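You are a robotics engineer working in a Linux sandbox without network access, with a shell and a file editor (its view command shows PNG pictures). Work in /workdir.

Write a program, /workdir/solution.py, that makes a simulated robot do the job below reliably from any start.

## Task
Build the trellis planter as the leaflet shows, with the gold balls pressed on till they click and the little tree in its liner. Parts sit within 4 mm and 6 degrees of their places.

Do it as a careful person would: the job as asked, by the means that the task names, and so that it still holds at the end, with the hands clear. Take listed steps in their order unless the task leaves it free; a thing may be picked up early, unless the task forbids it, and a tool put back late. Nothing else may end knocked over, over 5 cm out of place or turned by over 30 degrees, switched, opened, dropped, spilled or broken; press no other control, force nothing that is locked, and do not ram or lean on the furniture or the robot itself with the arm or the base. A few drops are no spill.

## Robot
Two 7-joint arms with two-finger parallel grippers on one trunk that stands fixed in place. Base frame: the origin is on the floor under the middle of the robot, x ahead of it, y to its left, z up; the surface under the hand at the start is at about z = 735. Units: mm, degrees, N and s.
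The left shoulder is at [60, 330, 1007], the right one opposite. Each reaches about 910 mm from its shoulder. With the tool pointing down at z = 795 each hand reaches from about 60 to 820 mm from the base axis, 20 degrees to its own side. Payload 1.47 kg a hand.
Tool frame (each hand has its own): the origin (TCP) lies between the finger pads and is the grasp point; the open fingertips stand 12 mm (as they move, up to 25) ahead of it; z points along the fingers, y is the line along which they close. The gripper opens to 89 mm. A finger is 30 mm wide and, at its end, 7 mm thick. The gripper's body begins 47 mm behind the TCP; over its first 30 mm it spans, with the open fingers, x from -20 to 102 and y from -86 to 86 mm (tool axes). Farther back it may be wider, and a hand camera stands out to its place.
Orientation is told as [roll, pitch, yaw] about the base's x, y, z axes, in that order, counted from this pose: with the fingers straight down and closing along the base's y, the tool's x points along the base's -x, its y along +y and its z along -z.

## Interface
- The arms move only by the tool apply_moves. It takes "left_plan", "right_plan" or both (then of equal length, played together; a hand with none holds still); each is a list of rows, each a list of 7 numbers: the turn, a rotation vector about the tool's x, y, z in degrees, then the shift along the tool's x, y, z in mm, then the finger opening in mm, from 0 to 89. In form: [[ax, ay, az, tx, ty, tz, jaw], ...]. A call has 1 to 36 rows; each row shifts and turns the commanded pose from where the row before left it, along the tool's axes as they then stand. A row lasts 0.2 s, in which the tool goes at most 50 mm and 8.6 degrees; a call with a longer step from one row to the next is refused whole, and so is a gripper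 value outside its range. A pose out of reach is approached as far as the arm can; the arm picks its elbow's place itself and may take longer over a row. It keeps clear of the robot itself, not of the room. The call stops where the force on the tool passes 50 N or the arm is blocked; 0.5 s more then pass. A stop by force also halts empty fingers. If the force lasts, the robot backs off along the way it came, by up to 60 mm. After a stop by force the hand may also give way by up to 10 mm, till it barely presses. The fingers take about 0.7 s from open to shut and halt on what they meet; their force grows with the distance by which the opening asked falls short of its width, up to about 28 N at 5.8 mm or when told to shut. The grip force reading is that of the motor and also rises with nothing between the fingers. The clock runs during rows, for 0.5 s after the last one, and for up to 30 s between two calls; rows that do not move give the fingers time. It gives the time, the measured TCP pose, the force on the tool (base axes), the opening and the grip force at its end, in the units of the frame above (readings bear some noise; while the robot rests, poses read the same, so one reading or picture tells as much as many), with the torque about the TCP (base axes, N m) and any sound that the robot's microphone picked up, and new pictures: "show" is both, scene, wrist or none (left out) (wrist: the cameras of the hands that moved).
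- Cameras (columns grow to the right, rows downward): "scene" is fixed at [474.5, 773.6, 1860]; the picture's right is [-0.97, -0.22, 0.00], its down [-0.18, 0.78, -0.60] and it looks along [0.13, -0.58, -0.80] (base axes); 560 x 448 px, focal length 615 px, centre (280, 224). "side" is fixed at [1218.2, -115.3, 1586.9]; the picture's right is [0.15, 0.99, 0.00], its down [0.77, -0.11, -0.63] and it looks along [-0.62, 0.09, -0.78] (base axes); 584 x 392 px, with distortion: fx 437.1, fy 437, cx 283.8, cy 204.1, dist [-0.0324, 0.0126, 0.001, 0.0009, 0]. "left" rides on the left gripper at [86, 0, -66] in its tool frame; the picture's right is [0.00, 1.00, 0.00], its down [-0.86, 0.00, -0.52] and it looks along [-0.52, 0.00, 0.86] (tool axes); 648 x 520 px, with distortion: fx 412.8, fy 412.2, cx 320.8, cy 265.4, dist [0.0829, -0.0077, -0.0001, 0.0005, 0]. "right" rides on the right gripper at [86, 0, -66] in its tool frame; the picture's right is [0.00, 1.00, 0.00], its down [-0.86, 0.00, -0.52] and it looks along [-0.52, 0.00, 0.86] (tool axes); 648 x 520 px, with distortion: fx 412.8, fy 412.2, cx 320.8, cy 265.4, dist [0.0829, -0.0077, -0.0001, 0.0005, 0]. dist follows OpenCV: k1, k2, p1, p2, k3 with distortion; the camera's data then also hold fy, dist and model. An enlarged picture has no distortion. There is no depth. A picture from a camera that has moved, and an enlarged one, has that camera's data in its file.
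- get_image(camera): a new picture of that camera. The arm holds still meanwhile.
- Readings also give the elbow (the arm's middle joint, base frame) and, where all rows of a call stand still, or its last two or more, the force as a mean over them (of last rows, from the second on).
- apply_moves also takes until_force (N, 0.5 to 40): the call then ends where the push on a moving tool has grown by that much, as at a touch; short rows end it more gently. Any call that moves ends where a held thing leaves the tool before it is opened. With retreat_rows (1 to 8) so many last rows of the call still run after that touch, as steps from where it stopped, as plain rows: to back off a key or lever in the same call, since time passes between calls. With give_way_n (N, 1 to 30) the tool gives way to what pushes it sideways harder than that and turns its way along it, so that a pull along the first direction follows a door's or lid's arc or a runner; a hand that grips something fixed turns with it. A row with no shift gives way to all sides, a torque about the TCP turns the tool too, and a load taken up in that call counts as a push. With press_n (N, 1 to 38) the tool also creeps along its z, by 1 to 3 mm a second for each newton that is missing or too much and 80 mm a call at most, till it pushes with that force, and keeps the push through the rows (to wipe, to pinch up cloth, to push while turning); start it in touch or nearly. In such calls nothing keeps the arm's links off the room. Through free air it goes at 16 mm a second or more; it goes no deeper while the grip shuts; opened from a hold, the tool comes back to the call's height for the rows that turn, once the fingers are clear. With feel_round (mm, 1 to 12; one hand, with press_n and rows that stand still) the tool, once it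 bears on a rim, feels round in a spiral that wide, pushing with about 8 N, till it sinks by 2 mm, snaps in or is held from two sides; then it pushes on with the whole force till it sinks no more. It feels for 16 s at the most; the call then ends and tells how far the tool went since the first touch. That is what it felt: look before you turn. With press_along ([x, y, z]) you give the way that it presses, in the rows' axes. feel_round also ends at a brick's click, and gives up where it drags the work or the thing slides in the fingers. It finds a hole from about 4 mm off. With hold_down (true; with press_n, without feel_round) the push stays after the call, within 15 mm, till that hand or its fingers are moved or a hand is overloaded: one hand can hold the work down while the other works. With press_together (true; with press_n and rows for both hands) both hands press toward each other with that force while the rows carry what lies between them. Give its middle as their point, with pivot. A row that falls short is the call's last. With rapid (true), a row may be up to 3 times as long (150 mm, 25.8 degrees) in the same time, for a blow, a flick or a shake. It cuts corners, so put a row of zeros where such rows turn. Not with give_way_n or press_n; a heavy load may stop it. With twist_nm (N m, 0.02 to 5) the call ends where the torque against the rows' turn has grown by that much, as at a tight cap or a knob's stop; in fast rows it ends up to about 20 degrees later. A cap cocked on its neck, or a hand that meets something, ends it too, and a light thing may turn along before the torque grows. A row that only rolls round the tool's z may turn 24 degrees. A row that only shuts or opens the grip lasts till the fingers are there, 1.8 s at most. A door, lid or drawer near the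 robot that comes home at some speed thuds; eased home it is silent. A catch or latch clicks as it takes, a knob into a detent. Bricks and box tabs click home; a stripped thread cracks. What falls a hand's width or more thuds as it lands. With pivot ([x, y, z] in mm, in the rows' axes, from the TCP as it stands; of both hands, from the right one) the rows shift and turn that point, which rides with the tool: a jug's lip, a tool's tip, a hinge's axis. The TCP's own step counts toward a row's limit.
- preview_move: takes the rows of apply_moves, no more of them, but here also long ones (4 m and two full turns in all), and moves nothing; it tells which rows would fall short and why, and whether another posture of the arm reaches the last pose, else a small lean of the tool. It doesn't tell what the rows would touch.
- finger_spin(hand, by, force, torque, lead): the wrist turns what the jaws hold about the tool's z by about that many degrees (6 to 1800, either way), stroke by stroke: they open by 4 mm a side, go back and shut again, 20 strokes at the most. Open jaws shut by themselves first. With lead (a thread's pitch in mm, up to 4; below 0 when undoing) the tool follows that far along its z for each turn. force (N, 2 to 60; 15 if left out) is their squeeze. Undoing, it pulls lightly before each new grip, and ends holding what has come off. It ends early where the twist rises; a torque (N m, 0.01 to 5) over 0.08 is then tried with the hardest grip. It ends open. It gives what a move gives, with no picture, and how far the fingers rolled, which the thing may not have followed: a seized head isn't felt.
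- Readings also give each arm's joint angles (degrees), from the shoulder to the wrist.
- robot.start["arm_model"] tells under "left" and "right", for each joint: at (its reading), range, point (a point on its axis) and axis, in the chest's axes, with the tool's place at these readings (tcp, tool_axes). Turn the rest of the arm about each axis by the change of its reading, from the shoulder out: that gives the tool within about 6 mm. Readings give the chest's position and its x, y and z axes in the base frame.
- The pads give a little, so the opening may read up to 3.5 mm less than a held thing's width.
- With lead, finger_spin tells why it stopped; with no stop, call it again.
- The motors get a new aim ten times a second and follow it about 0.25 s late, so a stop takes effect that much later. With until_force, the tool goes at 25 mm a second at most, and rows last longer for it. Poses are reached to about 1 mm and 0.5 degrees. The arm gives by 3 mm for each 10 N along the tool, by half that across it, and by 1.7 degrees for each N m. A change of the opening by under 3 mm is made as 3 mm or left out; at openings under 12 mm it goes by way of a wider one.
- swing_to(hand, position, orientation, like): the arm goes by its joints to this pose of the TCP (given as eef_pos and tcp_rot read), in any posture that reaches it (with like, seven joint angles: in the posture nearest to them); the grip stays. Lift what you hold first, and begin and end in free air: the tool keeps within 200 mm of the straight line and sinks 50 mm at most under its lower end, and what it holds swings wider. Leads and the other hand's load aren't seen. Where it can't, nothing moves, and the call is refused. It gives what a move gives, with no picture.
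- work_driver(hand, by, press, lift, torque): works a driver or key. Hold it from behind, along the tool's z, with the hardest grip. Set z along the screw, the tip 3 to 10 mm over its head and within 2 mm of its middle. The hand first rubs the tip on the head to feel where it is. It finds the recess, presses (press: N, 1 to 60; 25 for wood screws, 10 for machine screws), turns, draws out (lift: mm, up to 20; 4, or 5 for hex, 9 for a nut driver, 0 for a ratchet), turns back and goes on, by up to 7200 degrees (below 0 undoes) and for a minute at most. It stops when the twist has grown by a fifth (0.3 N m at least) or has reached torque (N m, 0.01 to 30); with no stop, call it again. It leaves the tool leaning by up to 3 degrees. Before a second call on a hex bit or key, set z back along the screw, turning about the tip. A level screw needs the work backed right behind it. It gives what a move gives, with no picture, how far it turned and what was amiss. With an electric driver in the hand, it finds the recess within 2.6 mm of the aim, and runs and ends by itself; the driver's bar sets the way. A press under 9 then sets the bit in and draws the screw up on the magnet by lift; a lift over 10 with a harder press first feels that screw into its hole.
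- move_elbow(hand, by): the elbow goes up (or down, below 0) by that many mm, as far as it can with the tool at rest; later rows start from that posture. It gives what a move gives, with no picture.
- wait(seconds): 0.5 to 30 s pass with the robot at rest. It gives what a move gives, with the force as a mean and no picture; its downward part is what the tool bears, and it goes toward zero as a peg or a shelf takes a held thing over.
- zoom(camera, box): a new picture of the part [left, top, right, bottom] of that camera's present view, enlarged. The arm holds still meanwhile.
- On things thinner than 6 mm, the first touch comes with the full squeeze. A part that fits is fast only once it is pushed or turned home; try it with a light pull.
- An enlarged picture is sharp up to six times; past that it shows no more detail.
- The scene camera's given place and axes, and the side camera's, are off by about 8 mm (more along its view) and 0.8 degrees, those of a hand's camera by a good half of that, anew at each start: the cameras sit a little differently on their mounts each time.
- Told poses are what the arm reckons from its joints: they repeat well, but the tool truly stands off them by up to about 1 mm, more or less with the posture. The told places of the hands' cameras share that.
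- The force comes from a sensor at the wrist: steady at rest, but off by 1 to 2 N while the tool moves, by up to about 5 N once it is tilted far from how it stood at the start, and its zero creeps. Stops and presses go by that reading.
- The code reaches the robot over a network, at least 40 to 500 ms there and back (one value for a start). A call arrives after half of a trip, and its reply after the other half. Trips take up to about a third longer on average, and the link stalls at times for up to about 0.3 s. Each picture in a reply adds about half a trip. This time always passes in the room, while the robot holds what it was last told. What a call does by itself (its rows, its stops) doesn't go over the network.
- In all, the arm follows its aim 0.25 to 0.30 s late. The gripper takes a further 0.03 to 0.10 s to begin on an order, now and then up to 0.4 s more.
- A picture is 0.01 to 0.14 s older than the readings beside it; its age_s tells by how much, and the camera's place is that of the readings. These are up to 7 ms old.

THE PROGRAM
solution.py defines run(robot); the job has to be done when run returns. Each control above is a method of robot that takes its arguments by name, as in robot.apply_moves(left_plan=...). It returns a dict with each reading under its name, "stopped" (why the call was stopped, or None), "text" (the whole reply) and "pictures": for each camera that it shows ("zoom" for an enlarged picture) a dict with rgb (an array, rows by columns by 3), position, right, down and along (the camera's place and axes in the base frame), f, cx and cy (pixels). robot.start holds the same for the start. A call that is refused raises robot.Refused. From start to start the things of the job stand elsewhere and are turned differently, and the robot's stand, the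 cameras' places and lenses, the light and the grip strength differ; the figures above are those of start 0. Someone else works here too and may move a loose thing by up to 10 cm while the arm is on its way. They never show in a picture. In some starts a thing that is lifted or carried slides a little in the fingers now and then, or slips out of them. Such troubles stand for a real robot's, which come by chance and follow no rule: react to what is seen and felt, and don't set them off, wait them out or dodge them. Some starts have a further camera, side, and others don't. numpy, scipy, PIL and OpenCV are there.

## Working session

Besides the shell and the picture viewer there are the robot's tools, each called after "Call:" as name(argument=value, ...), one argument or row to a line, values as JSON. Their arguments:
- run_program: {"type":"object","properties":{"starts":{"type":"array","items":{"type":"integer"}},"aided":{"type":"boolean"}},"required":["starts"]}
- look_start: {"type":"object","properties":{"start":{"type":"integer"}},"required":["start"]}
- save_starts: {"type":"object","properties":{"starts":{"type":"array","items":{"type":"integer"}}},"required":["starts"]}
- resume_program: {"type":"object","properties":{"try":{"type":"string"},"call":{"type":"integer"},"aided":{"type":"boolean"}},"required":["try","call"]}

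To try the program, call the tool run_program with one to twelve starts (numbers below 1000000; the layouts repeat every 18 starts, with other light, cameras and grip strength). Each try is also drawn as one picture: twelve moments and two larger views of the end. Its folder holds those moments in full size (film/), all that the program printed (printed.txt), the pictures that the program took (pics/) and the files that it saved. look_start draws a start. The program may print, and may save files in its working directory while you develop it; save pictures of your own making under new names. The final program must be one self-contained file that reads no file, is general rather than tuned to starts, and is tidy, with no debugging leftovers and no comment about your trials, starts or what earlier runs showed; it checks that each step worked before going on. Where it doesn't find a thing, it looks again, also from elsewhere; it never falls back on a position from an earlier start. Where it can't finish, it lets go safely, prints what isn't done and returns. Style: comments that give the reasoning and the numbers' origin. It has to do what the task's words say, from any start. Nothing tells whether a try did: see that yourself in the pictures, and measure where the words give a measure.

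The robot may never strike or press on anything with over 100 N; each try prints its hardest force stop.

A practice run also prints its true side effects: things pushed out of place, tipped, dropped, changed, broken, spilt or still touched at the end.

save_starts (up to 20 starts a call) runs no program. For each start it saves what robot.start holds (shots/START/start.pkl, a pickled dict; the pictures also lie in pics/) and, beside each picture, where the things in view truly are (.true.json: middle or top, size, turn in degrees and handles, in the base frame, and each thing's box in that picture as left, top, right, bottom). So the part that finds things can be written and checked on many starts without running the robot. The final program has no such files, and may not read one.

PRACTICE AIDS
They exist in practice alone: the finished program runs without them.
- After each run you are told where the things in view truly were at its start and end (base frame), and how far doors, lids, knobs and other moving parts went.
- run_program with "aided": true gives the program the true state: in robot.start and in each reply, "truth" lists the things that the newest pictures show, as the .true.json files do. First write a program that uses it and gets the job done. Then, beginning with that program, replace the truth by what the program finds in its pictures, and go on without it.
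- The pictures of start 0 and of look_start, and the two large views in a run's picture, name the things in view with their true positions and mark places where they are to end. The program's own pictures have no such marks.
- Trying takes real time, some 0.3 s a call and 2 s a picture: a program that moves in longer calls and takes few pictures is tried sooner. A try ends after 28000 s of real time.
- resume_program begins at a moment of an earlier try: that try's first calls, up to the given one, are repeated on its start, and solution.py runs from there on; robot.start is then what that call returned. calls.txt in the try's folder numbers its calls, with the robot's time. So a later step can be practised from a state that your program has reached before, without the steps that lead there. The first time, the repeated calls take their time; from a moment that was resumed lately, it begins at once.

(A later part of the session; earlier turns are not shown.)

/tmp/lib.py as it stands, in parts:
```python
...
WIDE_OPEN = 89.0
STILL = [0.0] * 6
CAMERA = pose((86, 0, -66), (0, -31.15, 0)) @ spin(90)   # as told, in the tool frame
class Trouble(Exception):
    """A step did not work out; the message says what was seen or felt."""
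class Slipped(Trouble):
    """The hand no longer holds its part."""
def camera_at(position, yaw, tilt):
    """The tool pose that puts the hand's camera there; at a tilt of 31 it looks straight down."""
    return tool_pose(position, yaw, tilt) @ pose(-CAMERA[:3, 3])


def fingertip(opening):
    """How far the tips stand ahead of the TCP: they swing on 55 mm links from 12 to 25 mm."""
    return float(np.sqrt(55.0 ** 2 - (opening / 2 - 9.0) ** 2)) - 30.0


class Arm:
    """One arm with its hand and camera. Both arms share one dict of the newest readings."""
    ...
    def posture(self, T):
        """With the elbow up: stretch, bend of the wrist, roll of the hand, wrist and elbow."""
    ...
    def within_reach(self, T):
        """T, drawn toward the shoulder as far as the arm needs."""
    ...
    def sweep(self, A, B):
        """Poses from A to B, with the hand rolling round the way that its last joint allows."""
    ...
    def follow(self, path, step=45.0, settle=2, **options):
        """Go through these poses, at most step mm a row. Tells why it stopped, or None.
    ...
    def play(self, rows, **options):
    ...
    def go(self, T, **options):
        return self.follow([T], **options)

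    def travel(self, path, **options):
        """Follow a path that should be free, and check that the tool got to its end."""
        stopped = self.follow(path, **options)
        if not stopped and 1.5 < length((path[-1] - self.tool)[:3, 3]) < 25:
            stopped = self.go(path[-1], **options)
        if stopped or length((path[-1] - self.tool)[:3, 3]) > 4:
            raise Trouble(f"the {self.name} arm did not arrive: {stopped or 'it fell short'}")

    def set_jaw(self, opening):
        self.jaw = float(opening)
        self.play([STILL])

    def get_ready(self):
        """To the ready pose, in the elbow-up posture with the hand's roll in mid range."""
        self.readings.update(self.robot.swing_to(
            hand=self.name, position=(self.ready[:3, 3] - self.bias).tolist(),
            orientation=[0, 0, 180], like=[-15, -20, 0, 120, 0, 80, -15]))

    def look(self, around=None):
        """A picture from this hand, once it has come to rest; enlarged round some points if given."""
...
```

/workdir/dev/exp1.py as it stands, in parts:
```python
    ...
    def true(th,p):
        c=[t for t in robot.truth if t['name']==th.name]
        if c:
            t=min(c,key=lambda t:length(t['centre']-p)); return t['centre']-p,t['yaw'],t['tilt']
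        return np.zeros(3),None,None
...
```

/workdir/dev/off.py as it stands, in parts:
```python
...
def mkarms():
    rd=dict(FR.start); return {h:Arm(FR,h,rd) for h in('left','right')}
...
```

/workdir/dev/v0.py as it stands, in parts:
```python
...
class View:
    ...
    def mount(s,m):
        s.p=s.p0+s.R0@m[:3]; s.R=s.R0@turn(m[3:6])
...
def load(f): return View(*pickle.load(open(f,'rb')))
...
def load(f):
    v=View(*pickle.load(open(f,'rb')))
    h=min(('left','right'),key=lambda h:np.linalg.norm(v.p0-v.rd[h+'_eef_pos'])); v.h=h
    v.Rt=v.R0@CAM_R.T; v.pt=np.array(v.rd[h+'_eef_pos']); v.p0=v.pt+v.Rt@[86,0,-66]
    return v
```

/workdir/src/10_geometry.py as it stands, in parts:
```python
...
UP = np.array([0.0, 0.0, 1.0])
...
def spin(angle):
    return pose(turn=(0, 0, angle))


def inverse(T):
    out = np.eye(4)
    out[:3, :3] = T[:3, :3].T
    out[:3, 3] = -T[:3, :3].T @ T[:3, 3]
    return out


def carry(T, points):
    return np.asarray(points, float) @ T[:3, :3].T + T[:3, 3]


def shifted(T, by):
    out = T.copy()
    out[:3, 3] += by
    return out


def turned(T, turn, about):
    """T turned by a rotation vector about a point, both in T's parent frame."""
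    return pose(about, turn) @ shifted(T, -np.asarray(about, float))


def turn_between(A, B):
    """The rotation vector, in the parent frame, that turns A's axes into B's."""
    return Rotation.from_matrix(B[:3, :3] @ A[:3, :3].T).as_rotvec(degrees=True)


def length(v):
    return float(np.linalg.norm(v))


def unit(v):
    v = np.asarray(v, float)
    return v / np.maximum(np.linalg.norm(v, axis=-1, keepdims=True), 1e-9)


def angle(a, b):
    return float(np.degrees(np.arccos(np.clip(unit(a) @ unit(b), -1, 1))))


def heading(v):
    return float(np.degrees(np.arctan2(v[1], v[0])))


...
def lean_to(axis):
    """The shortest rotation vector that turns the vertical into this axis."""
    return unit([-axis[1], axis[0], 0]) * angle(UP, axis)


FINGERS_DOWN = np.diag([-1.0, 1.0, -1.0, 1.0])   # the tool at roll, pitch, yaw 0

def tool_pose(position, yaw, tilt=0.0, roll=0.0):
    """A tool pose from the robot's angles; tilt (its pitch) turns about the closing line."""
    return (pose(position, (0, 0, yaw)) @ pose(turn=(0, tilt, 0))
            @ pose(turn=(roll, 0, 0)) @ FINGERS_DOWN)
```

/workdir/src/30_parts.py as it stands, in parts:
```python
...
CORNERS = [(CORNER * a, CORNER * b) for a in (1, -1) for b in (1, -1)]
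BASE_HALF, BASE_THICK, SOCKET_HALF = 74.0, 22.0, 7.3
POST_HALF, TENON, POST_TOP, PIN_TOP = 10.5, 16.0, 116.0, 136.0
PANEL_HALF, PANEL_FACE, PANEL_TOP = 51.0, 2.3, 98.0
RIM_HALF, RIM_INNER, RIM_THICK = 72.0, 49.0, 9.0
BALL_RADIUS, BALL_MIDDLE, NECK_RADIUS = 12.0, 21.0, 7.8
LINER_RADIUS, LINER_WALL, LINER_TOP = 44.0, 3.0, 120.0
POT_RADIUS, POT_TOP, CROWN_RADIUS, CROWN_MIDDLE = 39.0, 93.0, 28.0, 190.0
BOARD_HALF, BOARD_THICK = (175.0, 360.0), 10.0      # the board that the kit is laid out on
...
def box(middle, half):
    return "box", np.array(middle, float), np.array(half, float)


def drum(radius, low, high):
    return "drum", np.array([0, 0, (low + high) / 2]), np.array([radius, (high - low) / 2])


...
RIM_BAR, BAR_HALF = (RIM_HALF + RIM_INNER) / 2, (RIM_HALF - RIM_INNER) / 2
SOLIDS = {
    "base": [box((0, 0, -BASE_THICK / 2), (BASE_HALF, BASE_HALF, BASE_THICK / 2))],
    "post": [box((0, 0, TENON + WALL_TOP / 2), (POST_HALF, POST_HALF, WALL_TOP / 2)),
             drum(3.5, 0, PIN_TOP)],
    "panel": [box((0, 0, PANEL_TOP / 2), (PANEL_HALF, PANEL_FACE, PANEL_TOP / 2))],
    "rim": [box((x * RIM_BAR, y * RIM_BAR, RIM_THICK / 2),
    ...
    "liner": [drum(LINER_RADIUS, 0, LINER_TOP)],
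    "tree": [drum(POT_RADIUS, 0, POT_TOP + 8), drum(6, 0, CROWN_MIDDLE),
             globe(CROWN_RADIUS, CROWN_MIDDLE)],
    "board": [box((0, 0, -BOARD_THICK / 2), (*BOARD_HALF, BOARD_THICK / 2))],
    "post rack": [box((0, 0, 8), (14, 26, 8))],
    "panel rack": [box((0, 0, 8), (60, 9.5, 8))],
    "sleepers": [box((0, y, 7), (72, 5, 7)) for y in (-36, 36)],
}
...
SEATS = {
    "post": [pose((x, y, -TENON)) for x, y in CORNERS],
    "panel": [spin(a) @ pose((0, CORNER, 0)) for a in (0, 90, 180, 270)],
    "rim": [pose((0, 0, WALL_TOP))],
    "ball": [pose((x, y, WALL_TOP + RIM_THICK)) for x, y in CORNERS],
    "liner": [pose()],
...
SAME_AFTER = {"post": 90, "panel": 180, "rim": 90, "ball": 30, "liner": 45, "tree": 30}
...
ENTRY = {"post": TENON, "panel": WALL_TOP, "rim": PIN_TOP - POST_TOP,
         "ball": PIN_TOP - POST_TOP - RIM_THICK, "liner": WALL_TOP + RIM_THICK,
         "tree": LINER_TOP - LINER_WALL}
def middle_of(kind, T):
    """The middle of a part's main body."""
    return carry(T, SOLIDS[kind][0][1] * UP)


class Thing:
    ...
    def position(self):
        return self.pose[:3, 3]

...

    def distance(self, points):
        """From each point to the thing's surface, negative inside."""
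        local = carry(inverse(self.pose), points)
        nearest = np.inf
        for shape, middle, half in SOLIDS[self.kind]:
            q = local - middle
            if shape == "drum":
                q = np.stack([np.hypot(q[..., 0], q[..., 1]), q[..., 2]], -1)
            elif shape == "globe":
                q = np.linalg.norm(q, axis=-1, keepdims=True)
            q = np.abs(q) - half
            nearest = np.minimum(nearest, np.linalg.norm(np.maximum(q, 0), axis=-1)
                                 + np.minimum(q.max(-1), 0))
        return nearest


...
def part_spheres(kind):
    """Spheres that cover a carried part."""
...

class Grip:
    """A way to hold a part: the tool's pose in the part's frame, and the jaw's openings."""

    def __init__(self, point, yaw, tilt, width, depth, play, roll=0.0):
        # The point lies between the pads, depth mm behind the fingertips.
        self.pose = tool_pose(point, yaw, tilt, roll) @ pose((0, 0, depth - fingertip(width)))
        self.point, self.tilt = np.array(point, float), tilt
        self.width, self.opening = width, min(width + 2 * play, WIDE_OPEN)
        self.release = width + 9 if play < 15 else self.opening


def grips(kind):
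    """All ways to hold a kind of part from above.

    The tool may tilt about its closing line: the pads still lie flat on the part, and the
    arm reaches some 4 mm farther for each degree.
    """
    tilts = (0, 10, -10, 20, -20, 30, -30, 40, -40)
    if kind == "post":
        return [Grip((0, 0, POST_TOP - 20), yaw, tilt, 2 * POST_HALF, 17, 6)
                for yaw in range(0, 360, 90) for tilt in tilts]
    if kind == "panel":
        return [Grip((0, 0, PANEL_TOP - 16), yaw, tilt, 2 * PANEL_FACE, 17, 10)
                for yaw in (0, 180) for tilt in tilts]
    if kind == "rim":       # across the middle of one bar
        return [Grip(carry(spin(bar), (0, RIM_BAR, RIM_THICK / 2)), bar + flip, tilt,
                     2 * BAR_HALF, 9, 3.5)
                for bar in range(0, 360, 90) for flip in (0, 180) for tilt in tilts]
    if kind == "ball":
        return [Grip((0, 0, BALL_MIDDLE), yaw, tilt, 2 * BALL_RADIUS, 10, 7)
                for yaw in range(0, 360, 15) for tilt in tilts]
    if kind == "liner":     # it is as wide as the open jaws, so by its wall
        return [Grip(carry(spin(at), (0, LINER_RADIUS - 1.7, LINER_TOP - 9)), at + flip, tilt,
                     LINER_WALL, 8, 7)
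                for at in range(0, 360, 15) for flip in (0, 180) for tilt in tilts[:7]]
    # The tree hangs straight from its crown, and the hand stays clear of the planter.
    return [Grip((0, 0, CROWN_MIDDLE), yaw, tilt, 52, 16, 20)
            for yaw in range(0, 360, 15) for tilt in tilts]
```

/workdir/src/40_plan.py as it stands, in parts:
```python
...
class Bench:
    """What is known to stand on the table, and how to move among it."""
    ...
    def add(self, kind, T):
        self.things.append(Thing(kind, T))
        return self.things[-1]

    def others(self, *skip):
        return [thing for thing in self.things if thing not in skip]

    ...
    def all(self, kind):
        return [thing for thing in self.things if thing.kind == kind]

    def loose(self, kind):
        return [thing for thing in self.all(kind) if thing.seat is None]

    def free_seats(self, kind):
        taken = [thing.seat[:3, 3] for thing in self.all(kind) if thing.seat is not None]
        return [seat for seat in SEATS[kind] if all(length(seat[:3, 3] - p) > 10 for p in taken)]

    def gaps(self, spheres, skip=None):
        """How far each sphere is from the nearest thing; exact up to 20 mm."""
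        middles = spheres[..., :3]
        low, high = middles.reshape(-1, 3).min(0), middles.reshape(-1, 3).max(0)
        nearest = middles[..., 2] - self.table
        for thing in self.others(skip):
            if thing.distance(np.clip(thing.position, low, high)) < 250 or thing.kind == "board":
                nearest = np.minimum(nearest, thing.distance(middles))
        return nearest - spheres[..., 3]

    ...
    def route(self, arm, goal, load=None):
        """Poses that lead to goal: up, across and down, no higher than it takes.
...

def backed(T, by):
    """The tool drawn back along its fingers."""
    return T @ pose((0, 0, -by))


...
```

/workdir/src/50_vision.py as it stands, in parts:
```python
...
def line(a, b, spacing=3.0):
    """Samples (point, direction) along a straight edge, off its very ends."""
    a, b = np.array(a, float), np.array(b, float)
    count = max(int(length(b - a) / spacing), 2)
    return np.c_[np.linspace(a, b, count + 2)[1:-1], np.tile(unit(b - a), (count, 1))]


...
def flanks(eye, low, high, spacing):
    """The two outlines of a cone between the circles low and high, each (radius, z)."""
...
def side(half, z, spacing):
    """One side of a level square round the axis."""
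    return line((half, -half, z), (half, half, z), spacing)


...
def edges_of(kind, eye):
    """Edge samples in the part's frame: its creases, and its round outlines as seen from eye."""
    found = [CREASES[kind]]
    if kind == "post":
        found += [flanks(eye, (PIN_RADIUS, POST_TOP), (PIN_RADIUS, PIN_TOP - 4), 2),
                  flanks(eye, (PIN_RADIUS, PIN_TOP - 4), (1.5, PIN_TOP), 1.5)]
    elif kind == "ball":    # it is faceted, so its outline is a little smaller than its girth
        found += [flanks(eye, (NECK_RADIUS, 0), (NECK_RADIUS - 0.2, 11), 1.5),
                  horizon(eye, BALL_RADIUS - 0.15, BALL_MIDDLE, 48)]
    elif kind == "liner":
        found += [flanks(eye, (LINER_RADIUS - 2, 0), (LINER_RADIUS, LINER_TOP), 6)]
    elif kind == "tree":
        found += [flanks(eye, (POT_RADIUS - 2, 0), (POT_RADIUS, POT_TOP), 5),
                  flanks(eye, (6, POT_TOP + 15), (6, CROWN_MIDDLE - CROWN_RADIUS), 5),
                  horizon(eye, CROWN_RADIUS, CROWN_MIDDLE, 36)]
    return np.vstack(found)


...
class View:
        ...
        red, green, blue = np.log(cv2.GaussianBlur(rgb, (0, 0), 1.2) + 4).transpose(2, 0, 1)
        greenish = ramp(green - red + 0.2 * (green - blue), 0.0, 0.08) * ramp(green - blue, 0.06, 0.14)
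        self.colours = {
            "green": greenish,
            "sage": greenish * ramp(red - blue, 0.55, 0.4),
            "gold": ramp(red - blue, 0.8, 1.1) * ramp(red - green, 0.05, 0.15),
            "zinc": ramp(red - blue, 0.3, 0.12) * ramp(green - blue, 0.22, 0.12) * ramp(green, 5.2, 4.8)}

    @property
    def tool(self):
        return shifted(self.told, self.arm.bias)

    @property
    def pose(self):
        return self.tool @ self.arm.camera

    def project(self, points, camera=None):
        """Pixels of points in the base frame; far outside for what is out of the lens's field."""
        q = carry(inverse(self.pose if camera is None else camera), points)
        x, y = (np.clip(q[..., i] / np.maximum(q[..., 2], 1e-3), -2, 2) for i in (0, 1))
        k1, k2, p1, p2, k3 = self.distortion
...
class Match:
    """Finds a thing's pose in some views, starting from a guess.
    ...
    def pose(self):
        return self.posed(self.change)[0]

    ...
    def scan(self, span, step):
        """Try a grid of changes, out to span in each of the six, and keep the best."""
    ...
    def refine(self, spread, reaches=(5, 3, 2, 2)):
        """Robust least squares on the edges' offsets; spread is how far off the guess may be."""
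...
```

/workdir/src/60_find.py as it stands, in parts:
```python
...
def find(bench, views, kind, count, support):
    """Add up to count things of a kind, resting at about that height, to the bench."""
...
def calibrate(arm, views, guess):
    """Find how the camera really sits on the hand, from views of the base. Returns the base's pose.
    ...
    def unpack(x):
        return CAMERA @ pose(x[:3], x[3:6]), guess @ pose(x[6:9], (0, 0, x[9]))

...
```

```bash
cd /workdir && python3 - <<'E'
p='src/10_geometry.py'; s=open(p).read()
s=s.replace('''FINGERS_DOWN =''','''def levelled(T):
    """T with its z axis set upright."""
    return turned(T, -lean_to(T[:3, 2]), T[:3, 3])


FINGERS_DOWN =''')
open(p,'w').write(s)

p='src/60_find.py'; s=open(p).read()
s=s.replace("guess @ pose(x[6:9], (0, 0, x[9]))","levelled(guess) @ pose(x[6:9], (0, 0, x[9]))")
open(p,'w').write(s)

p='src/30_parts.py'; s=open(p).read()
a=s.index('class Grip:')
s=s[:a]+'''class Grip:
    """A way to hold a part: the tool's pose in the part's frame, and the jaw's openings."""

    def __init__(self, point, yaw, tilt, width, depth, play, aside=0.0):
        # The point lies between the pads, depth mm behind the fingertips.
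        self.pose = tool_pose(point, yaw, tilt) @ pose((aside, 0, depth - fingertip(width)))
        self.point, self.tilt = np.array(point, float), tilt
        self.width, self.opening = width, min(width + 2 * play, WIDE_OPEN)
        self.release = width + 9 if play < 15 else self.opening


def grips(thing):
    """All ways to hold a part.

    The tool may tilt about its closing line: the pads still lie flat on the part, and the
    arm reaches some 4 mm farther for each degree. A lying part is held slantwise, so that
    the hand stays above it both as it lies and once it is upright.
    """
    kind, all_round = thing.kind, range(0, 360, 15)
    tilts = [s * t for t in ((40, 50, 60, 70, 80) if thing.lies else (0, 10, 20, 30, 40))
             for s in ((1, -1) if t else (1,))]
    if kind == "post":
        return [Grip((0, 0, POST_TOP - 20), yaw, tilt, 2 * POST_HALF,
                     (abs(tilt) - 52) / 5 if thing.lies else 17, 6)
                for yaw in range(0, 360, 90) for tilt in tilts]
    if kind == "panel":
        return [Grip((0, 0, PANEL_TOP - 16), yaw, tilt, 2 * PANEL_FACE, 17, 10)
                for yaw in (0, 180) for tilt in tilts]
    if kind == "rim":       # across the middle of one bar
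        return [Grip(carry(spin(bar), (0, RIM_BAR, RIM_THICK / 2)), bar + flip, tilt,
                     2 * BAR_HALF, 8, 5)
                for bar in range(0, 360, 90) for flip in (0, 180) for tilt in tilts]
    if kind == "ball" and thing.lies:   # near the pads' lower corner, which must clear the table
        return [Grip((0, 0, BALL_MIDDLE), yaw, tilt, 2 * BALL_RADIUS, 6, 7,
                     np.sign(tilt) * np.clip(0.3 * (62 - abs(tilt)), 0, 6))
                for yaw in all_round for tilt in tilts]
    if kind == "ball":
        return [Grip((0, 0, BALL_MIDDLE), yaw, tilt, 2 * BALL_RADIUS, 10, 7)
                for yaw in all_round for tilt in tilts]
    if kind == "liner":     # it is as wide as the open jaws, so by its wall
        return [Grip(carry(spin(at), (0, LINER_RADIUS - 1.7, LINER_TOP - 9)), at + flip, tilt,
                     LINER_WALL, 8, 7)
                for at in all_round for flip in (0, 180) for tilt in tilts[:7]]
    if thing.lies:          # by the trunk, close to the pot's weight
        return [Grip((0, 0, POT_TOP + 33), yaw, tilt, 2 * TRUNK_RADIUS, 12, 12)
                for yaw in all_round for tilt in tilts[4:]]
    # The tree hangs straight from its crown, and the hand stays clear of the planter.
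    return [Grip((0, 0, CROWN_MIDDLE), yaw, tilt, 52, 16, 20) for yaw in all_round for tilt in tilts]


'''
s=s.replace('''POT_RADIUS, POT_TOP, CROWN_RADIUS, CROWN_MIDDLE = 39.0, 93.0, 28.0, 190.0''','''POT_RADIUS, POT_TOP, TRUNK_RADIUS, CROWN_RADIUS, CROWN_MIDDLE = 39.0, 93.0, 6.0, 28.0, 190.0''').replace("drum(6, 0, CROWN_MIDDLE)","drum(TRUNK_RADIUS, 0, CROWN_MIDDLE)")
s=s.replace('''    def distance(self, points):''','''    @property
    def lies(self):
        return self.tilt > 45

    def distance(self, points):''')
s=s.replace('''    "post rack": [box((0, 0, 8), (14, 26, 8))],''','''    "post rack": [box((0, 0, 8), (24, 24, 8))],''')
s=s.replace('''    "sleepers": [box((0, y, 7), (72, 5, 7)) for y in (-36, 36)],''','''    "rim rack": [box((0, y, -7), (76, 5, 7)) for y in (-36, 36)],''')
open(p,'w').write(s)

p='src/50_vision.py'; s=open(p).read()
s=s.replace("flanks(eye, (6, POT_TOP + 15), (6, CROWN_MIDDLE - CROWN_RADIUS), 5)","flanks(eye, (TRUNK_RADIUS, POT_TOP + 15), (TRUNK_RADIUS, POT_TOP + 69), 5)")
open(p,'w').write(s)

p='src/40_plan.py'; s=open(p).read()
a=s.index('def backed(')
s=s[:a]+'''HOVER = 15.0        # a carried part is looked at this far above where it first touches


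class Plan:
    """Which arm takes which thing how, and to which pose."""

    def __init__(self, arm, thing, grip, lean, entry):
        self.arm, self.thing, self.grip, self.lean, self.entry = arm, thing, grip, lean, entry
        self.held = inverse(grip.pose)      # the part in the tool's frame
        self.way_in = self.way_out = self.goal = None
        slant = angle(-self.pick[:3, 2], UP)
        self.cost = np.inf if slant > 56 else (
            (slant / 35) ** 2 + (grip.tilt / 35) ** 2 + max(map(arm.strain, [self.pick] + self.lift)))

    @property
    def pick(self):
        return self.thing.pose @ self.lean @ self.grip.pose

    @property
    def lift(self):
        """The tool's poses from the pick till the part hangs free and upright."""
        part = self.thing.pose @ self.lean
        if not self.thing.lies:
            return [shifted(self.pick, 30 * part[:3, 2])]
        # It is raised about its foot, which rises a little more than it takes to clear the table.
        turn = -lean_to(part[:3, 2])
        return [shifted(turned(self.pick, turn * share, part[:3, 3]), UP * rise)
                for share, rise in ((0.1, 8), (0.4, 18), (0.7, 24), (1, 30))]


def access(bench, arm, T, opening, rise, thing):
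    """How tight it is for the hand at T and up to rise above it, and its best way in or out.

    The way, straight up or back along the fingers, always lies in the plane of the pads.
    """
    rooms = []
    for way in (-T[:3, 2], unit(UP - T[2, 1] * T[:3, 1])):
        poses = [shifted(T, UP * h) for h in np.linspace(0, rise, 2 + int(rise / 30))]
        poses += [shifted(T, way * d) for d in (12, 25, 45, 70)]
        rooms.append((min(bench.room(arm, poses, opening, thing), 12), way))
        if rooms[0][0] == 12 or thing.kind == "tree":       # its crown may stand over the hand
            break
    room, way = max(rooms, key=lambda r: r[0])
    return (np.inf if room < 0.5 else (12 - room) / 6), way


def best_plan(bench, arms, thing, goal, entry):
    """The easiest way to bring a thing to goal, coming down on it from entry mm; or None."""
    leans = [np.eye(4)]
    if thing.kind == "panel" and thing.tilt < 10:
        # In its rack's slot (6.2 wide, 16 deep) a panel rocks 5.5 degrees: 30 mm more reach.
        leans += [inverse(thing.pose) @ levelled(thing.pose) @ turned(np.eye(4), (a, 0, 0), 8 * UP)
                  for a in (-5.5, 5.5)]
    plans = [Plan(arm, thing, grip, lean, entry)
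             for arm, grip, lean in itertools.product(arms, grips(thing), leans)]
    for plan in plans:
        plan.cost += 1.5 * (plan.lean is not leans[0])
    best, places = None, {}
    for plan in sorted(plans, key=lambda plan: plan.cost):
        if plan.cost >= (best.cost if best else np.inf):
            break
        tight, plan.way_in = access(bench, plan.arm, plan.pick, plan.grip.opening, 30, thing)
        plan.cost += tight if tight == np.inf else tight + choose_turn(bench, plan, goal, places)
        if plan.cost < (best.cost if best else np.inf):
            best = plan
    return best


def choose_turn(bench, plan, goal, places):
    """Of the turns at the goal that leave the part the same, give the plan the easiest.

    Returns its cost. places remembers the tool poses that were already weighed.
    """
    arm, period, grasp = plan.arm, SAME_AFTER[plan.thing.kind], inverse(plan.held)
    first = -heading(grasp[:3, 1]) if period < 90 else 0    # round parts: count from the grip
    least = np.inf
    for turn in range(0, 360, period):
        end = goal @ spin(first + turn)
        T = end @ grasp
        key = (arm.name, (T.round(2) + 0.0).tobytes())
        if key not in places:
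            strain = max(arm.strain(T), arm.strain(shifted(T, UP * (plan.entry + HOVER))))
            places[key] = (strain, 0, None) if strain == np.inf else (
                strain, *access(bench, arm, T, plan.grip.release, plan.entry + HOVER, plan.thing))
        strain, tight, way = places[key]
        if strain + tight < least:
            least, plan.goal, plan.way_out = strain + tight, end, way
    return least


def next_plan(bench, arms, kind):
    """The next move for a kind of part: to a free seat, else to a spot for a new grip."""
    things, seats = bench.loose(kind), bench.free_seats(kind)
    table = [[best_plan(bench, arms, thing, bench.base.pose @ seat, ENTRY[kind]) for seat in seats]
             for thing in things]
    # Parts are paired with seats as a whole, so that no part is left with a seat it can't reach.
    pairings = [[row[j] for row, j in zip(table, order)]
                for order in itertools.permutations(range(len(seats)))]
    plans = min(pairings, key=lambda plans: sum(plan.cost if plan else 99 for plan in plans))
    if not any(plans):
        plans = [best_plan(bench, arms, thing, spot, 0)
                 for thing in things for spot in bench.free_spots(thing)]
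    if not any(plans):
        raise Trouble(f"neither hand can take a {kind} from where it is")
    return min(filter(None, plans), key=lambda plan: plan.cost)


'''
s=s.replace('''    def gaps(''','''    def free_spots(self, thing):
        """The roomiest places on the board to stand a thing on."""
        board = self.all("board")[0]
        grid = itertools.product(*(np.arange(50 - half, half - 49, 30) for half in BOARD_HALF))
        points = carry(board.pose, [(x, y, 0) for x, y in grid])
        room = np.min([other.distance(points + 12 * UP) for other in self.others(thing, board)], 0)
        # The nearest strip carries small pegs, and the farthest is hard to reach.
        room[np.abs(points[:, 0] - board.position[0] + 20) > 90] = 0
        spots = []
        while len(spots) < 4 and room.max() > SOLIDS[thing.kind][0][2][0] + 12:
            spots.append(pose(points[room.argmax()]))
            room[np.linalg.norm(points - spots[-1][:3, 3], axis=1) < 70] = 0
        return spots

    def gaps(''')
open(p,'w').write(s)
E
cat > src/70_job.py <<'E'
# --------------------------------------------------------------------------
# The job
# --------------------------------------------------------------------------

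STANDOFF = 70.0     # the hand looks at a part, and leaves it, from this far
# Where to aim next if a part lands beside its hole, in units of the hole's play.
SEARCH = [(0, 0), (0, 0), (1, 0), (-1, 0), (0, 1), (0, -1), (1, 1), (-1, -1), (1, -1), (-1, 1)]
PLAY = {"post": 1.0, "panel": 1.5, "rim": 2.0, "ball": 1.5, "liner": 3.0, "tree": 2.5}


class Builder:
    def __init__(self, robot):
        readings = dict(robot.start)
        self.robot = robot
        self.arms = [Arm(robot, name, readings) for name in ("left", "right")]
        self.bench = Bench()
        self.carrying = None        # the plan whose part is in a hand

    # ---- Getting to know the table

    def overview(self, arm, shift=0.0):
        """Pictures of this arm's half of the table, from above the tallest part."""
        arm.jaw, views = WIDE_OPEN, []
        for x, y in ((500, 450), (500, 270), (500, 90), (770, 90), (770, 270), (770, 450)):
            x, y = x + shift * np.sign(670 - x) / 2, (y + shift) * arm.side
            goal = arm.within_reach(camera_at((x, y, 1180), 180, 31 + (670 - x) / 8))
            arm.travel(arm.sweep(arm.tool, goal))
            views.append(arm.look())
        arm.travel(arm.sweep(arm.tool, arm.rest))
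        return views

    def views_of_base(self, arm):
        """Pictures of the base with the hand turned and tilted, which tell the camera's mount."""
        views = []
        for turn, tilt, away in ((0, 45, 350), (90, 0, 360), (90, 31, 325), (160, 15, 325)):
            goal = camera_at(self.bench.base.position, 180 - arm.side * turn, tilt)
            goal = arm.within_reach(shifted(goal, -away * (goal @ CAMERA)[:3, 2]))
            arm.travel(arm.sweep(arm.tool, goal))
            views.append(arm.look())
        arm.travel(arm.sweep(arm.tool, arm.rest))
        return views

    def prepare(self):
        """Find the base, calibrate both cameras on it, then find all parts."""
        bench = self.bench
        for arm in self.arms:
            arm.get_ready()
        for shift in (0, 90, -60):
            halves = [self.overview(arm, shift) for arm in self.arms]
            # Till they are calibrated the two cameras disagree, so each searches alone.
            if any(find(bench, half, "base", 1, bench.table + BOARD_THICK) for half in halves):
                break
        else:
            raise Trouble("the base is nowhere to be seen")
        base = bench.base = bench.all("base")[0]
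        seen = []
        for arm, half in zip(self.arms, halves):
            # At rest, a hand watches the planter from the side and out of the other's way.
            offset = np.array([-300, 400 * arm.side, 330])
            arm.rest = camera_at(base.position + offset, heading(-offset), -35)
            seen.append(calibrate(arm, half + self.views_of_base(arm), base.pose))
        base.pose = shifted(turned(seen[0], turn_between(*seen) / 2, seen[0][:3, 3]),
                            (seen[1] - seen[0])[:3, 3] / 2)
        for arm, T in zip(self.arms, seen):
            arm.bias = base.position - T[:3, 3]

        views = halves[0] + halves[1]
        board = Match(views, "board", pose(base.position - BASE_THICK * UP), [base])
        board.scan((120, 120, 0, 0, 0, 0), 4).refine((5, 5, 0, 0, 0, 2))
        bench.add("board", board.pose)
        bench.table = board.pose[2, 3] - BOARD_THICK
        bench.front = board.pose[0, 3] - BOARD_HALF[0] - 35
        self.take_stock(views)
        for kind in ("post", "panel", "rim"):
            for thing in bench.all(kind):
                bench.add(f"{kind} rack", thing.pose if kind == "panel" else pose(thing.position))

    def take_stock(self, views):
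        """Find all loose parts anew."""
        bench = self.bench
        bench.things = bench.others(*(thing for kind in SEATS for thing in bench.loose(kind)))
        for support in (bench.table + 7, bench.base.position[2]):
            for kind in (kind for kind in RESTS if kind in SEATS):
                missing = len(SEATS[kind]) - len(bench.all(kind))
                if missing:
                    find(bench, views, kind, missing, support)

    def survey(self, shift):
        for arm in self.arms:
            self.park(arm)
        self.take_stock([view for arm in self.arms for view in self.overview(arm, shift)])

    # ---- Looking at the work

    def park(self, arm):
        if length((arm.tool - arm.rest)[:3, 3]) > 5:
            arm.travel(self.bench.route(arm, arm.rest))
        if arm.jaw < WIDE_OPEN:
            arm.set_jaw(WIDE_OPEN)

    def both_views(self, plan, T):
        """What the working hand and the resting hand see of the part at T."""
        bench, base = self.bench, self.bench.base
        watcher = next(arm for arm in self.arms if arm is not plan.arm)
        points = np.vstack([carry(T, part_spheres(plan.thing.kind)[:, :3]),
                            carry(base.pose, [(x, y, 0) for x, y in CORNERS])])
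        around = np.vstack([points + step for step in 35 * np.vstack([np.eye(3), -np.eye(3)])])
        views = [plan.arm.look(), watcher.look(around)]
        # Half a metre away, the resting arm's small errors count: line its picture up on the base.
        match = Match(views[1:], "base", base.pose, bench.others(base, plan.thing))
        match.scan((5, 5, 0, 0, 0, 0), 1).refine((3, 3, 1, 0, 0, 0.2))
        NOTE("watch", match, views[1])
        if match.quality > 0.5:
            views[1].told = base.pose @ inverse(match.pose) @ views[1].told
        return views

    def gauge(self, plan):
        """Measure how the part sits in the hand. Returns how far its foot was from where it was thought."""
        arm, kind = plan.arm, plan.thing.kind
        self.check_grip(plan)
        views = self.both_views(plan, arm.tool @ plan.held)
        guess = arm.tool @ plan.held
        frame = shifted(arm.tool, carry(guess, plan.grip.point) - arm.tool[:3, 3])
        # Between flat pads it can only slide in their plane and turn about the closing line.
        for span, step in (((6, 1, 6, 0, 6, 0), (1.5, 1, 1.5, 1, 2, 1)),
                           ((18, 0, 18, 0, 45, 0), 3)):
            match = Match(views, kind, guess, self.bench.others(plan.thing), frame)
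            match.scan(span, step).refine((3, 1, 3, 2, 4, 2))
            NOTE("gauge", match, views)
            if match.quality > 0.5:
                plan.held = inverse(arm.tool) @ match.pose
                return length((match.pose - guess)[:3, 3]) + angle(match.pose[:3, 2], guess[:3, 2])
        raise Trouble(f"the {kind} is not to be seen in the hand")

    def check_grip(self, plan):
        # The pads give by up to 3.5 mm, and the crown is lumpy.
        slack = 12 if plan.grip.width > 40 else min(4, 0.7 * plan.grip.width)
        if not -slack < plan.arm.width - plan.grip.width < slack + 3:
            raise Slipped(f"the fingers read {plan.arm.width} mm, which is no {plan.thing.kind}")

    # ---- Handling a part

    def take(self, plan):
        """Look at the part from close by, grip it and lift it."""
        arm, thing, bench = plan.arm, plan.thing, self.bench
        for other in self.arms:
            if other is not arm:
                self.park(other)
        arm.jaw = plan.grip.opening
        arm.travel(bench.route(arm, arm.within_reach(shifted(plan.pick, plan.way_in * STANDOFF))))
        view = arm.look()
        match = Match([view], thing.kind, thing.pose, bench.others(thing),
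                      pose(carry(thing.pose, plan.grip.point)))
        match.scan((6, 6, 0, 0, 0, 0), 1.5).refine((3, 3, 0.2, 0.2, 0.2, 5))
        NOTE("pre", match, [view])
        if match.quality < 0.5:
            raise Trouble(f"the {thing.kind} is no longer where it was")
        thing.pose = match.pose
        arm.travel([shifted(plan.pick, plan.way_in * 48)])
        arm.go(plan.pick, step=5, until_force=6)
        if length((plan.pick - arm.tool)[:3, 3]) > 3:
            raise Trouble(f"the fingers met something on their way to the {thing.kind}")
        arm.set_jaw(0)
        self.check_grip(plan)
        self.carrying = plan
        arm.travel(plan.lift, step=12 if thing.lies else 6)
        self.check_grip(plan)

    def above(self, plan, height, aside=(0, 0), turn=(0, 0, 0)):
        """The tool's pose with the part this far above its goal."""
        return plan.goal @ pose((*aside, height), turn) @ inverse(plan.held)

    def gap(self, plan):
        """How far the part still is above its goal."""
        return (plan.arm.tool @ plan.held - plan.goal)[2, 3]

    def line_up(self, plan):
        """Bring the part over its goal, till the pictures show it where it is thought to be."""
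        for _ in range(4):
            hover = self.above(plan, plan.entry + HOVER)
            plan.arm.travel(self.bench.route(plan.arm, hover, (plan.thing, plan.held)))
            if self.gauge(plan) < 4:
                return
            if choose_turn(self.bench, plan, plan.goal, {}) == np.inf:
                NOTE("no turn", None, None)

    def enter(self, plan, aside):
        """Lower the part gently into the mouth of its seat. Tells whether it went in."""
        arm, mouth = plan.arm, plan.entry
        if plan.thing.kind == "panel" and mouth:
            # The grooves leave 1 mm a side. Tipped by 4 degrees, one corner dips in well inside
            # its groove and is slid home; that leaves all the play to the other corner.
            path = [self.above(plan, mouth + height, aside + (x, 0), (0, tip, 0))
                    for x, height, tip in ((-2, 12, 4), (-2, 7, 4), (-2, 0.5, 4), (1.3, 0, 4),
                                           (1.3, -7, 4), (0, -14, 0))]
        else:
            path = [self.above(plan, mouth + height, aside) for height in (8, 3, -7)]
        # Two short steps down, each mending the last one's miss, take up the joints' slack.
        for T in path[:2]:
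            arm.go(T, step=4, until_force=4)
        arm.follow(path[2:], step=1.2, until_force=4)
        return self.gap(plan) < mouth - 5 - 5 * (plan.thing.kind == "panel")

    def lower(self, plan):
        """Lower the part till it bears. Tells whether that is at its goal."""
        arm = plan.arm
        for force in (4, 9):        # the second is for a part that only rubs
            if self.gap(plan) > 12:
                arm.go(self.above(plan, 7), step=5, until_force=force + 1)
            if self.gap(plan) < 12:
                arm.go(self.above(plan, -6), step=1.5, until_force=force)
            # A ball first rests on its catch, 2 mm up.
            if self.gap(plan) < 2.5 + 2 * (plan.thing.kind == "ball"):
                return True
        return False

    def insert(self, plan):
        arm, kind = plan.arm, plan.thing.kind
        for step in SEARCH:
            self.line_up(plan)
            entered = not plan.entry or self.enter(plan, PLAY[kind] * np.array(step))
            NOTE("entered", entered, self.gap(plan))
            if entered and self.lower(plan):
                NOTE("lowered", True, self.gap(plan))
                return
            arm.go(shifted(arm.tool, UP * (plan.entry + HOVER - self.gap(plan))), step=6)
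        raise Trouble(f"the {kind} does not go in")

    def press(self, arm, force):
        """Push straight down with this force. Tells whether it clicked."""
        arm.play([STILL] * 8, press_n=force, press_along=(-UP @ arm.tool[:3, :3]).tolist())
        NOTE("press", arm.heard, arm.tool[:3, 3])
        return "click" in arm.heard

    def let_go(self, plan):
        arm = plan.arm
        arm.set_jaw(plan.grip.release)
        self.carrying = None
        arm.travel([shifted(arm.tool, plan.way_out * 40),
                    arm.within_reach(shifted(arm.tool, plan.way_out * STANDOFF))], step=12)

    def inspect(self, plan):
        """Check in the pictures that the part sits at its goal."""
        thing = plan.thing
        views = self.both_views(plan, plan.goal)
        match = Match(views, thing.kind, plan.goal, self.bench.others(thing),
                      pose(middle_of(thing.kind, plan.goal)))
        match.scan((3, 3, 6, 0, 0, 0), 1.5).refine((3, 3, 3, 1, 1, 3))
        NOTE("inspect", match, views)
        if match.quality < 0.4 or length(match.change[:3]) > 4:
            raise Trouble(f"the {thing.kind} is not where it was put")
        thing.pose = match.pose
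        if plan.entry:
            thing.seat = inverse(self.bench.base.pose) @ plan.goal

    def move(self, plan):
        NOTE("plan", plan, None)
        self.take(plan)
        plan.arm.heard = ""
        self.insert(plan)
        if plan.thing.kind == "ball" and plan.entry:
            self.press(plan.arm, 22) or self.press(plan.arm, 32)
        self.let_go(plan)
        self.inspect(plan)

    # ---- The whole

    def back_off(self, plan):
        """After a mishap: open the hand and draw it out."""
        arm = plan.arm
        if self.carrying and arm.width > 1.5:
            raise SystemError("holding")
        self.carrying = None
        arm.set_jaw(max(plan.grip.opening, min(arm.width + 9, WIDE_OPEN)) if arm.jaw == 0 else arm.jaw)
        arm.go(arm.within_reach(arm.tool @ pose((0, 0, -STANDOFF))), step=12)

    def build(self):
        self.prepare()
        bench = self.bench
        for kind in SEATS:
            mishaps = 0
            while bench.free_seats(kind):
                plan = None
                try:
                    if not bench.loose(kind):
                        raise Trouble(f"no loose {kind} is to be seen")
                    plan = next_plan(bench, self.arms, kind)
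                    self.move(plan)
                except Trouble as trouble:
                    print(f"Looking again: {trouble}.")
                    NOTE("trouble", trouble, None)
                    if plan:
                        self.back_off(plan)
                    mishaps += 1
                    if mishaps > 3:
                        raise
                    self.survey((0, 90, -60)[(mishaps - 1) % 3])


def NOTE(*a): pass


def run(robot):
    builder = Builder(robot)
    try:
        builder.build()
        print("The planter is built.")
    except Trouble as trouble:
        print(f"Stopped: {trouble}.")
    for arm in builder.arms:
        builder.park(arm)
E
cat > dev/t7.py <<'E'
"""planner-only dry run on the true layouts"""
from off import *
NAMES={'grooved post':('post',68),'trellis panel':('panel',49),'planter rim':('rim',4.0),'zinc liner':('liner',60),'silk box tree':('tree',108),'ball finial':('ball',16)}
def layout(n):
    th={}
    for f in glob.glob(f'/workdir/shots/{n}/pics/*.true.json'):
        for t in json.load(open(f))['things']: th[(t['name'],tuple(t['centre']))]=t
    b=Bench()
    for t in th.values():
        if t['name'] in NAMES:
            k,h=NAMES[t['name']]; T=pose(t['centre'],(0,0,t['yaw']))@pose(turn=(t['tilt'],0,0))@pose((0,0,-h)); x=b.add(k,T)
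            if k in('post','panel','rim'): b.add(k+' rack',T if k=='panel' else pose(x.position))
    y0=b.all('rim')[0].position[1]; b.base=b.add('base',pose((615,y0,767))); b.add('board',pose((695,y0,745)))
    return b
def setpose(a,T):
    a.readings[a.name+'_eef_pos']=T[:3,3]; a.readings[a.name+'_tcp_rot']=Rotation.from_matrix((T@FINGERS_DOWN)[:3,:3]).as_euler('xyz',degrees=True)
def dry(b,arms,kinds=SEATS):
    for a in arms:
        off=np.array([-300,400*a.side,330]); a.rest=camera_at(b.base.position+off,heading(-off),-35); setpose(a,a.rest)
    for kind in kinds:
        k=0
        while b.free_seats(kind) and k<7:
            k+=1
            try:
                p=next_plan(b,arms,kind); a=p.arm; a.jaw=a.readings[a.name+'_width']=p.grip.opening
                print(kind[:2]+('*' if p.thing.lies else '')+('' if p.entry else '>spot%s'%p.goal[:2,3]),a.name[0],'%d/%d %.1f'%(angle(-p.pick[:3,2],UP),p.grip.tilt,p.cost),end='; ')
                r=b.route(a,a.within_reach(shifted(p.pick,p.way_in*70))); setpose(a,p.lift[-1])
                T=p.goal@p.grip.pose; r+=b.route(a,shifted(T,UP*(p.entry+HOVER)),(p.thing,p.held)); setpose(a,a.within_reach(shifted(T,p.way_out*70)))
                bad=[a.posture(T)[:3] for T in r if not 12<a.posture(T)[1]<128 or abs(a.posture(T)[2])>165]
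                if bad: print('[ROUTE',np.array(bad[len(bad)//2]),']',end='')
            except Trouble as e: print('TROUBLE',e,end=''); return
            p.thing.pose=p.goal
            if p.entry: p.thing.seat=inverse(b.base.pose)@p.goal
if __name__=='__main__':
  for n in sys.argv[1:]:
    t=time.time(); print(n,end=': '); dry(layout(n),list(mkarms().values())); print('cpu %.0f'%(time.time()-t))
E
cd dev; (python3 t7.py 3 4 6 8 > /tmp/a.txt &  python3 t7.py 13 14 15 17 > /tmp/b.txt; wait); cat /tmp/a.txt /tmp/b.txt
```

```text
3: po r 0/0 0.0; po r 0/0 0.0; po r 0/0 0.0; po r 9/10 0.5; pa l 0/0 0.0; pa l 0/0 0.0; pa l 19/-20 1.2; pa l 11/10 2.7; TROUBLE neither hand can take a rim from where it iscpu 6
4: po r 0/0 0.0; po r 0/0 0.0; po r 0/0 0.0; po r 9/10 0.5; pa l 0/0 0.0; pa l 0/0 0.0; pa l 19/-20 1.2; pa l 11/10 2.7; TROUBLE neither hand can take a rim from where it iscpu 6
6: po r 0/0 0.0; po r 0/0 0.0; po r 0/0 0.0; po r 0/0 0.0; pa l 9/10 0.2; pa l 9/10 0.7; pa r 19/20 1.4; pa l 20/20 4.4; TROUBLE neither hand can take a rim from where it iscpu 6
8: po r 0/0 0.0; po r 0/0 0.0; po r 0/0 0.0; po r 9/10 0.2; pa l 0/0 0.0; pa l 0/0 0.0; pa l 19/20 0.9; pa l 20/-20 4.3; TROUBLE neither hand can take a rim from where it iscpu 6
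13: po r 0/0 0.0; po r 0/0 0.0; po r 0/0 0.0; po r 19/20 1.8; pa l 0/0 0.0; pa l 0/0 0.0; pa l 19/-20 1.2; pa l 11/10 2.7; TROUBLE neither hand can take a rim from where it iscpu 7
14: po r 0/0 0.0; po r 0/0 0.0; po r 0/0 0.0; po r 9/10 0.5; pa l 0/0 0.0; pa l 0/0 0.0; pa l 19/-20 1.2; pa l 11/10 2.7; TROUBLE neither hand can take a rim from where it iscpu 6
15: po r 0/0 0.0; po r 0/0 0.0; po r 0/0 0.0; po r 9/10 0.2; pa l 0/0 0.0; pa l 0/0 0.0; pa l 19/20 0.9; pa l 20/-20 4.3; TROUBLE neither hand can take a rim from where it iscpu 6
17: po l 0/0 0.0; po r 0/0 0.0; po l 9/10 0.2; po r 9/10 0.2; pa l 0/0 0.0; pa l 0/0 0.0; pa l 9/10 0.3; pa l 5/0 2.6; TROUBLE neither hand can take a rim from where it iscpu 5
```

```bash
cd /workdir && python3 - <<'E'
p='src/40_plan.py'; s=open(p).read()
a=s.index('    leans = [np.eye(4)]'); b=s.index('    best, places = None, {}')
s=s[:a]+'''    plans = [Plan(arm, thing, grip, nudge, entry)
             for grip in grips(thing) for nudge in [None] + nudges(thing, grip) for arm in arms]
'''+s[b:]
s=s.replace('''def best_plan(''','''def nudges(thing, grip):
    """Small moves of a part in its rack, in its own frame, that may make a grip possible."""
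    if thing.kind == "panel":
        # In its slot (6.2 wide, 16 deep) a panel rocks by 5.5 degrees: 30 mm more reach.
        return [inverse(thing.pose) @ levelled(thing.pose) @ turned(np.eye(4), (a, 0, 0), 8 * UP)
                for a in (-5.5, 5.5)]
    if thing.kind == "rim":
        # Beside the strips that the rim lies on there is no room for a finger till it is slid over.
        return [pose(9 * unit(grip.point * [1, 1, 0]))]
    return []


def best_plan(''')
s=s.replace('''grip, lean, entry):
        self.arm, self.thing, self.grip, self.lean, self.entry = arm, thing, grip, lean, entry
''','''grip, nudge, entry):
        self.arm, self.thing, self.grip, self.entry = arm, thing, grip, entry
        self.nudged = nudge is not None
        self.nudge = nudge if self.nudged else np.eye(4)
''').replace("self.lean","self.nudge").replace('''            (slant / 35) ** 2 + (grip.tilt / 35) ** 2 + max(map(arm.strain, [self.pick] + self.lift)))''','''            (slant / 35) ** 2 + (grip.tilt / 35) ** 2 + 1.5 * self.nudged + arm.strain(self.pick))
        if self.cost < np.inf:
            self.cost += max(map(arm.strain, self.lift)) / 2''')
open(p,'w').write(s)
p='src/70_job.py'; s=open(p).read()
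s=s.replace('''        arm.go(plan.pick, step=5, until_force=6)
''','''        if thing.kind == "rim" and plan.nudged:
            self.slide_over(plan)
        arm.go(plan.pick, step=5, until_force=6)
''').replace('''    def above(''','''    def slide_over(self, plan):
        """Pinch the rim with the very fingertips, and slide it till they can get past its rack."""
        arm = plan.arm
        lowest = carry(plan.pick, [(x, 0, fingertip(plan.grip.width)) for x in (-15, 15)])[:, 2].min()
        up = UP * (plan.thing.position[2] + 2.5 - lowest)
        pinch = shifted(plan.thing.pose @ plan.grip.pose, up)
        arm.follow([shifted(pinch, 15 * plan.way_in), pinch], step=5, until_force=6)
        arm.set_jaw(0)
        self.check_grip(plan)
        arm.go(shifted(plan.pick, up), step=3)
        arm.set_jaw(plan.grip.opening)

    def above(''')
open(p,'w').write(s)
E
cd dev; sed -i 's/list(mkarms().values()))/list(mkarms().values()))/' t7.py; (python3 t7.py 3 4 6 8 > /tmp/a.txt &  python3 t7.py 13 14 15 17 > /tmp/b.txt; wait); cat /tmp/a.txt /tmp/b.txt | sed 's/: .*; ri/: ri/'
```

```text
3: ri r 19/20 4.3; ba l 0/0 0.7; ba l 0/0 0.9; ba l 9/-10 1.0; ba r 9/10 1.1; li r 29/30 3.4; tr*>spot[ 750. -260.] r 32/60 3.8; tr r 9/10 0.3; cpu 48
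4: ri r 19/20 4.3; ba r 0/0 0.2; ba l 0/0 0.2; ba l 9/-10 1.7; ba* l 18/-60 5.6; [ROUTE [613.1 130.6 -49.8] ]li r 29/30 3.4; tr r 9/10 0.3; cpu 41
6: ri r 19/20 3.7; ba l 0/0 0.2; ba r 19/-20 2.1; ba l 19/20 2.6; ba* l 18/60 5.9; li r 29/-30 3.4; tr r 19/20 0.7; cpu 38
8: ri r 19/20 3.7; ba l 0/0 0.2; ba l 9/10 2.0; ba l 19/20 3.4; ba* l 18/-60 6.0; li r 29/30 3.4; tr r 9/10 0.2; cpu 31Traceback (most recent call last):
  File "/workdir/dev/t7.py", line 2, in <module>
    from off import *
  File "/workdir/dev/off.py", line 5, in <module>
    np.set_printoptions(precision=1,suppress=True,linewidth=220)
    ^^
NameError: name 'np' is not defined
```

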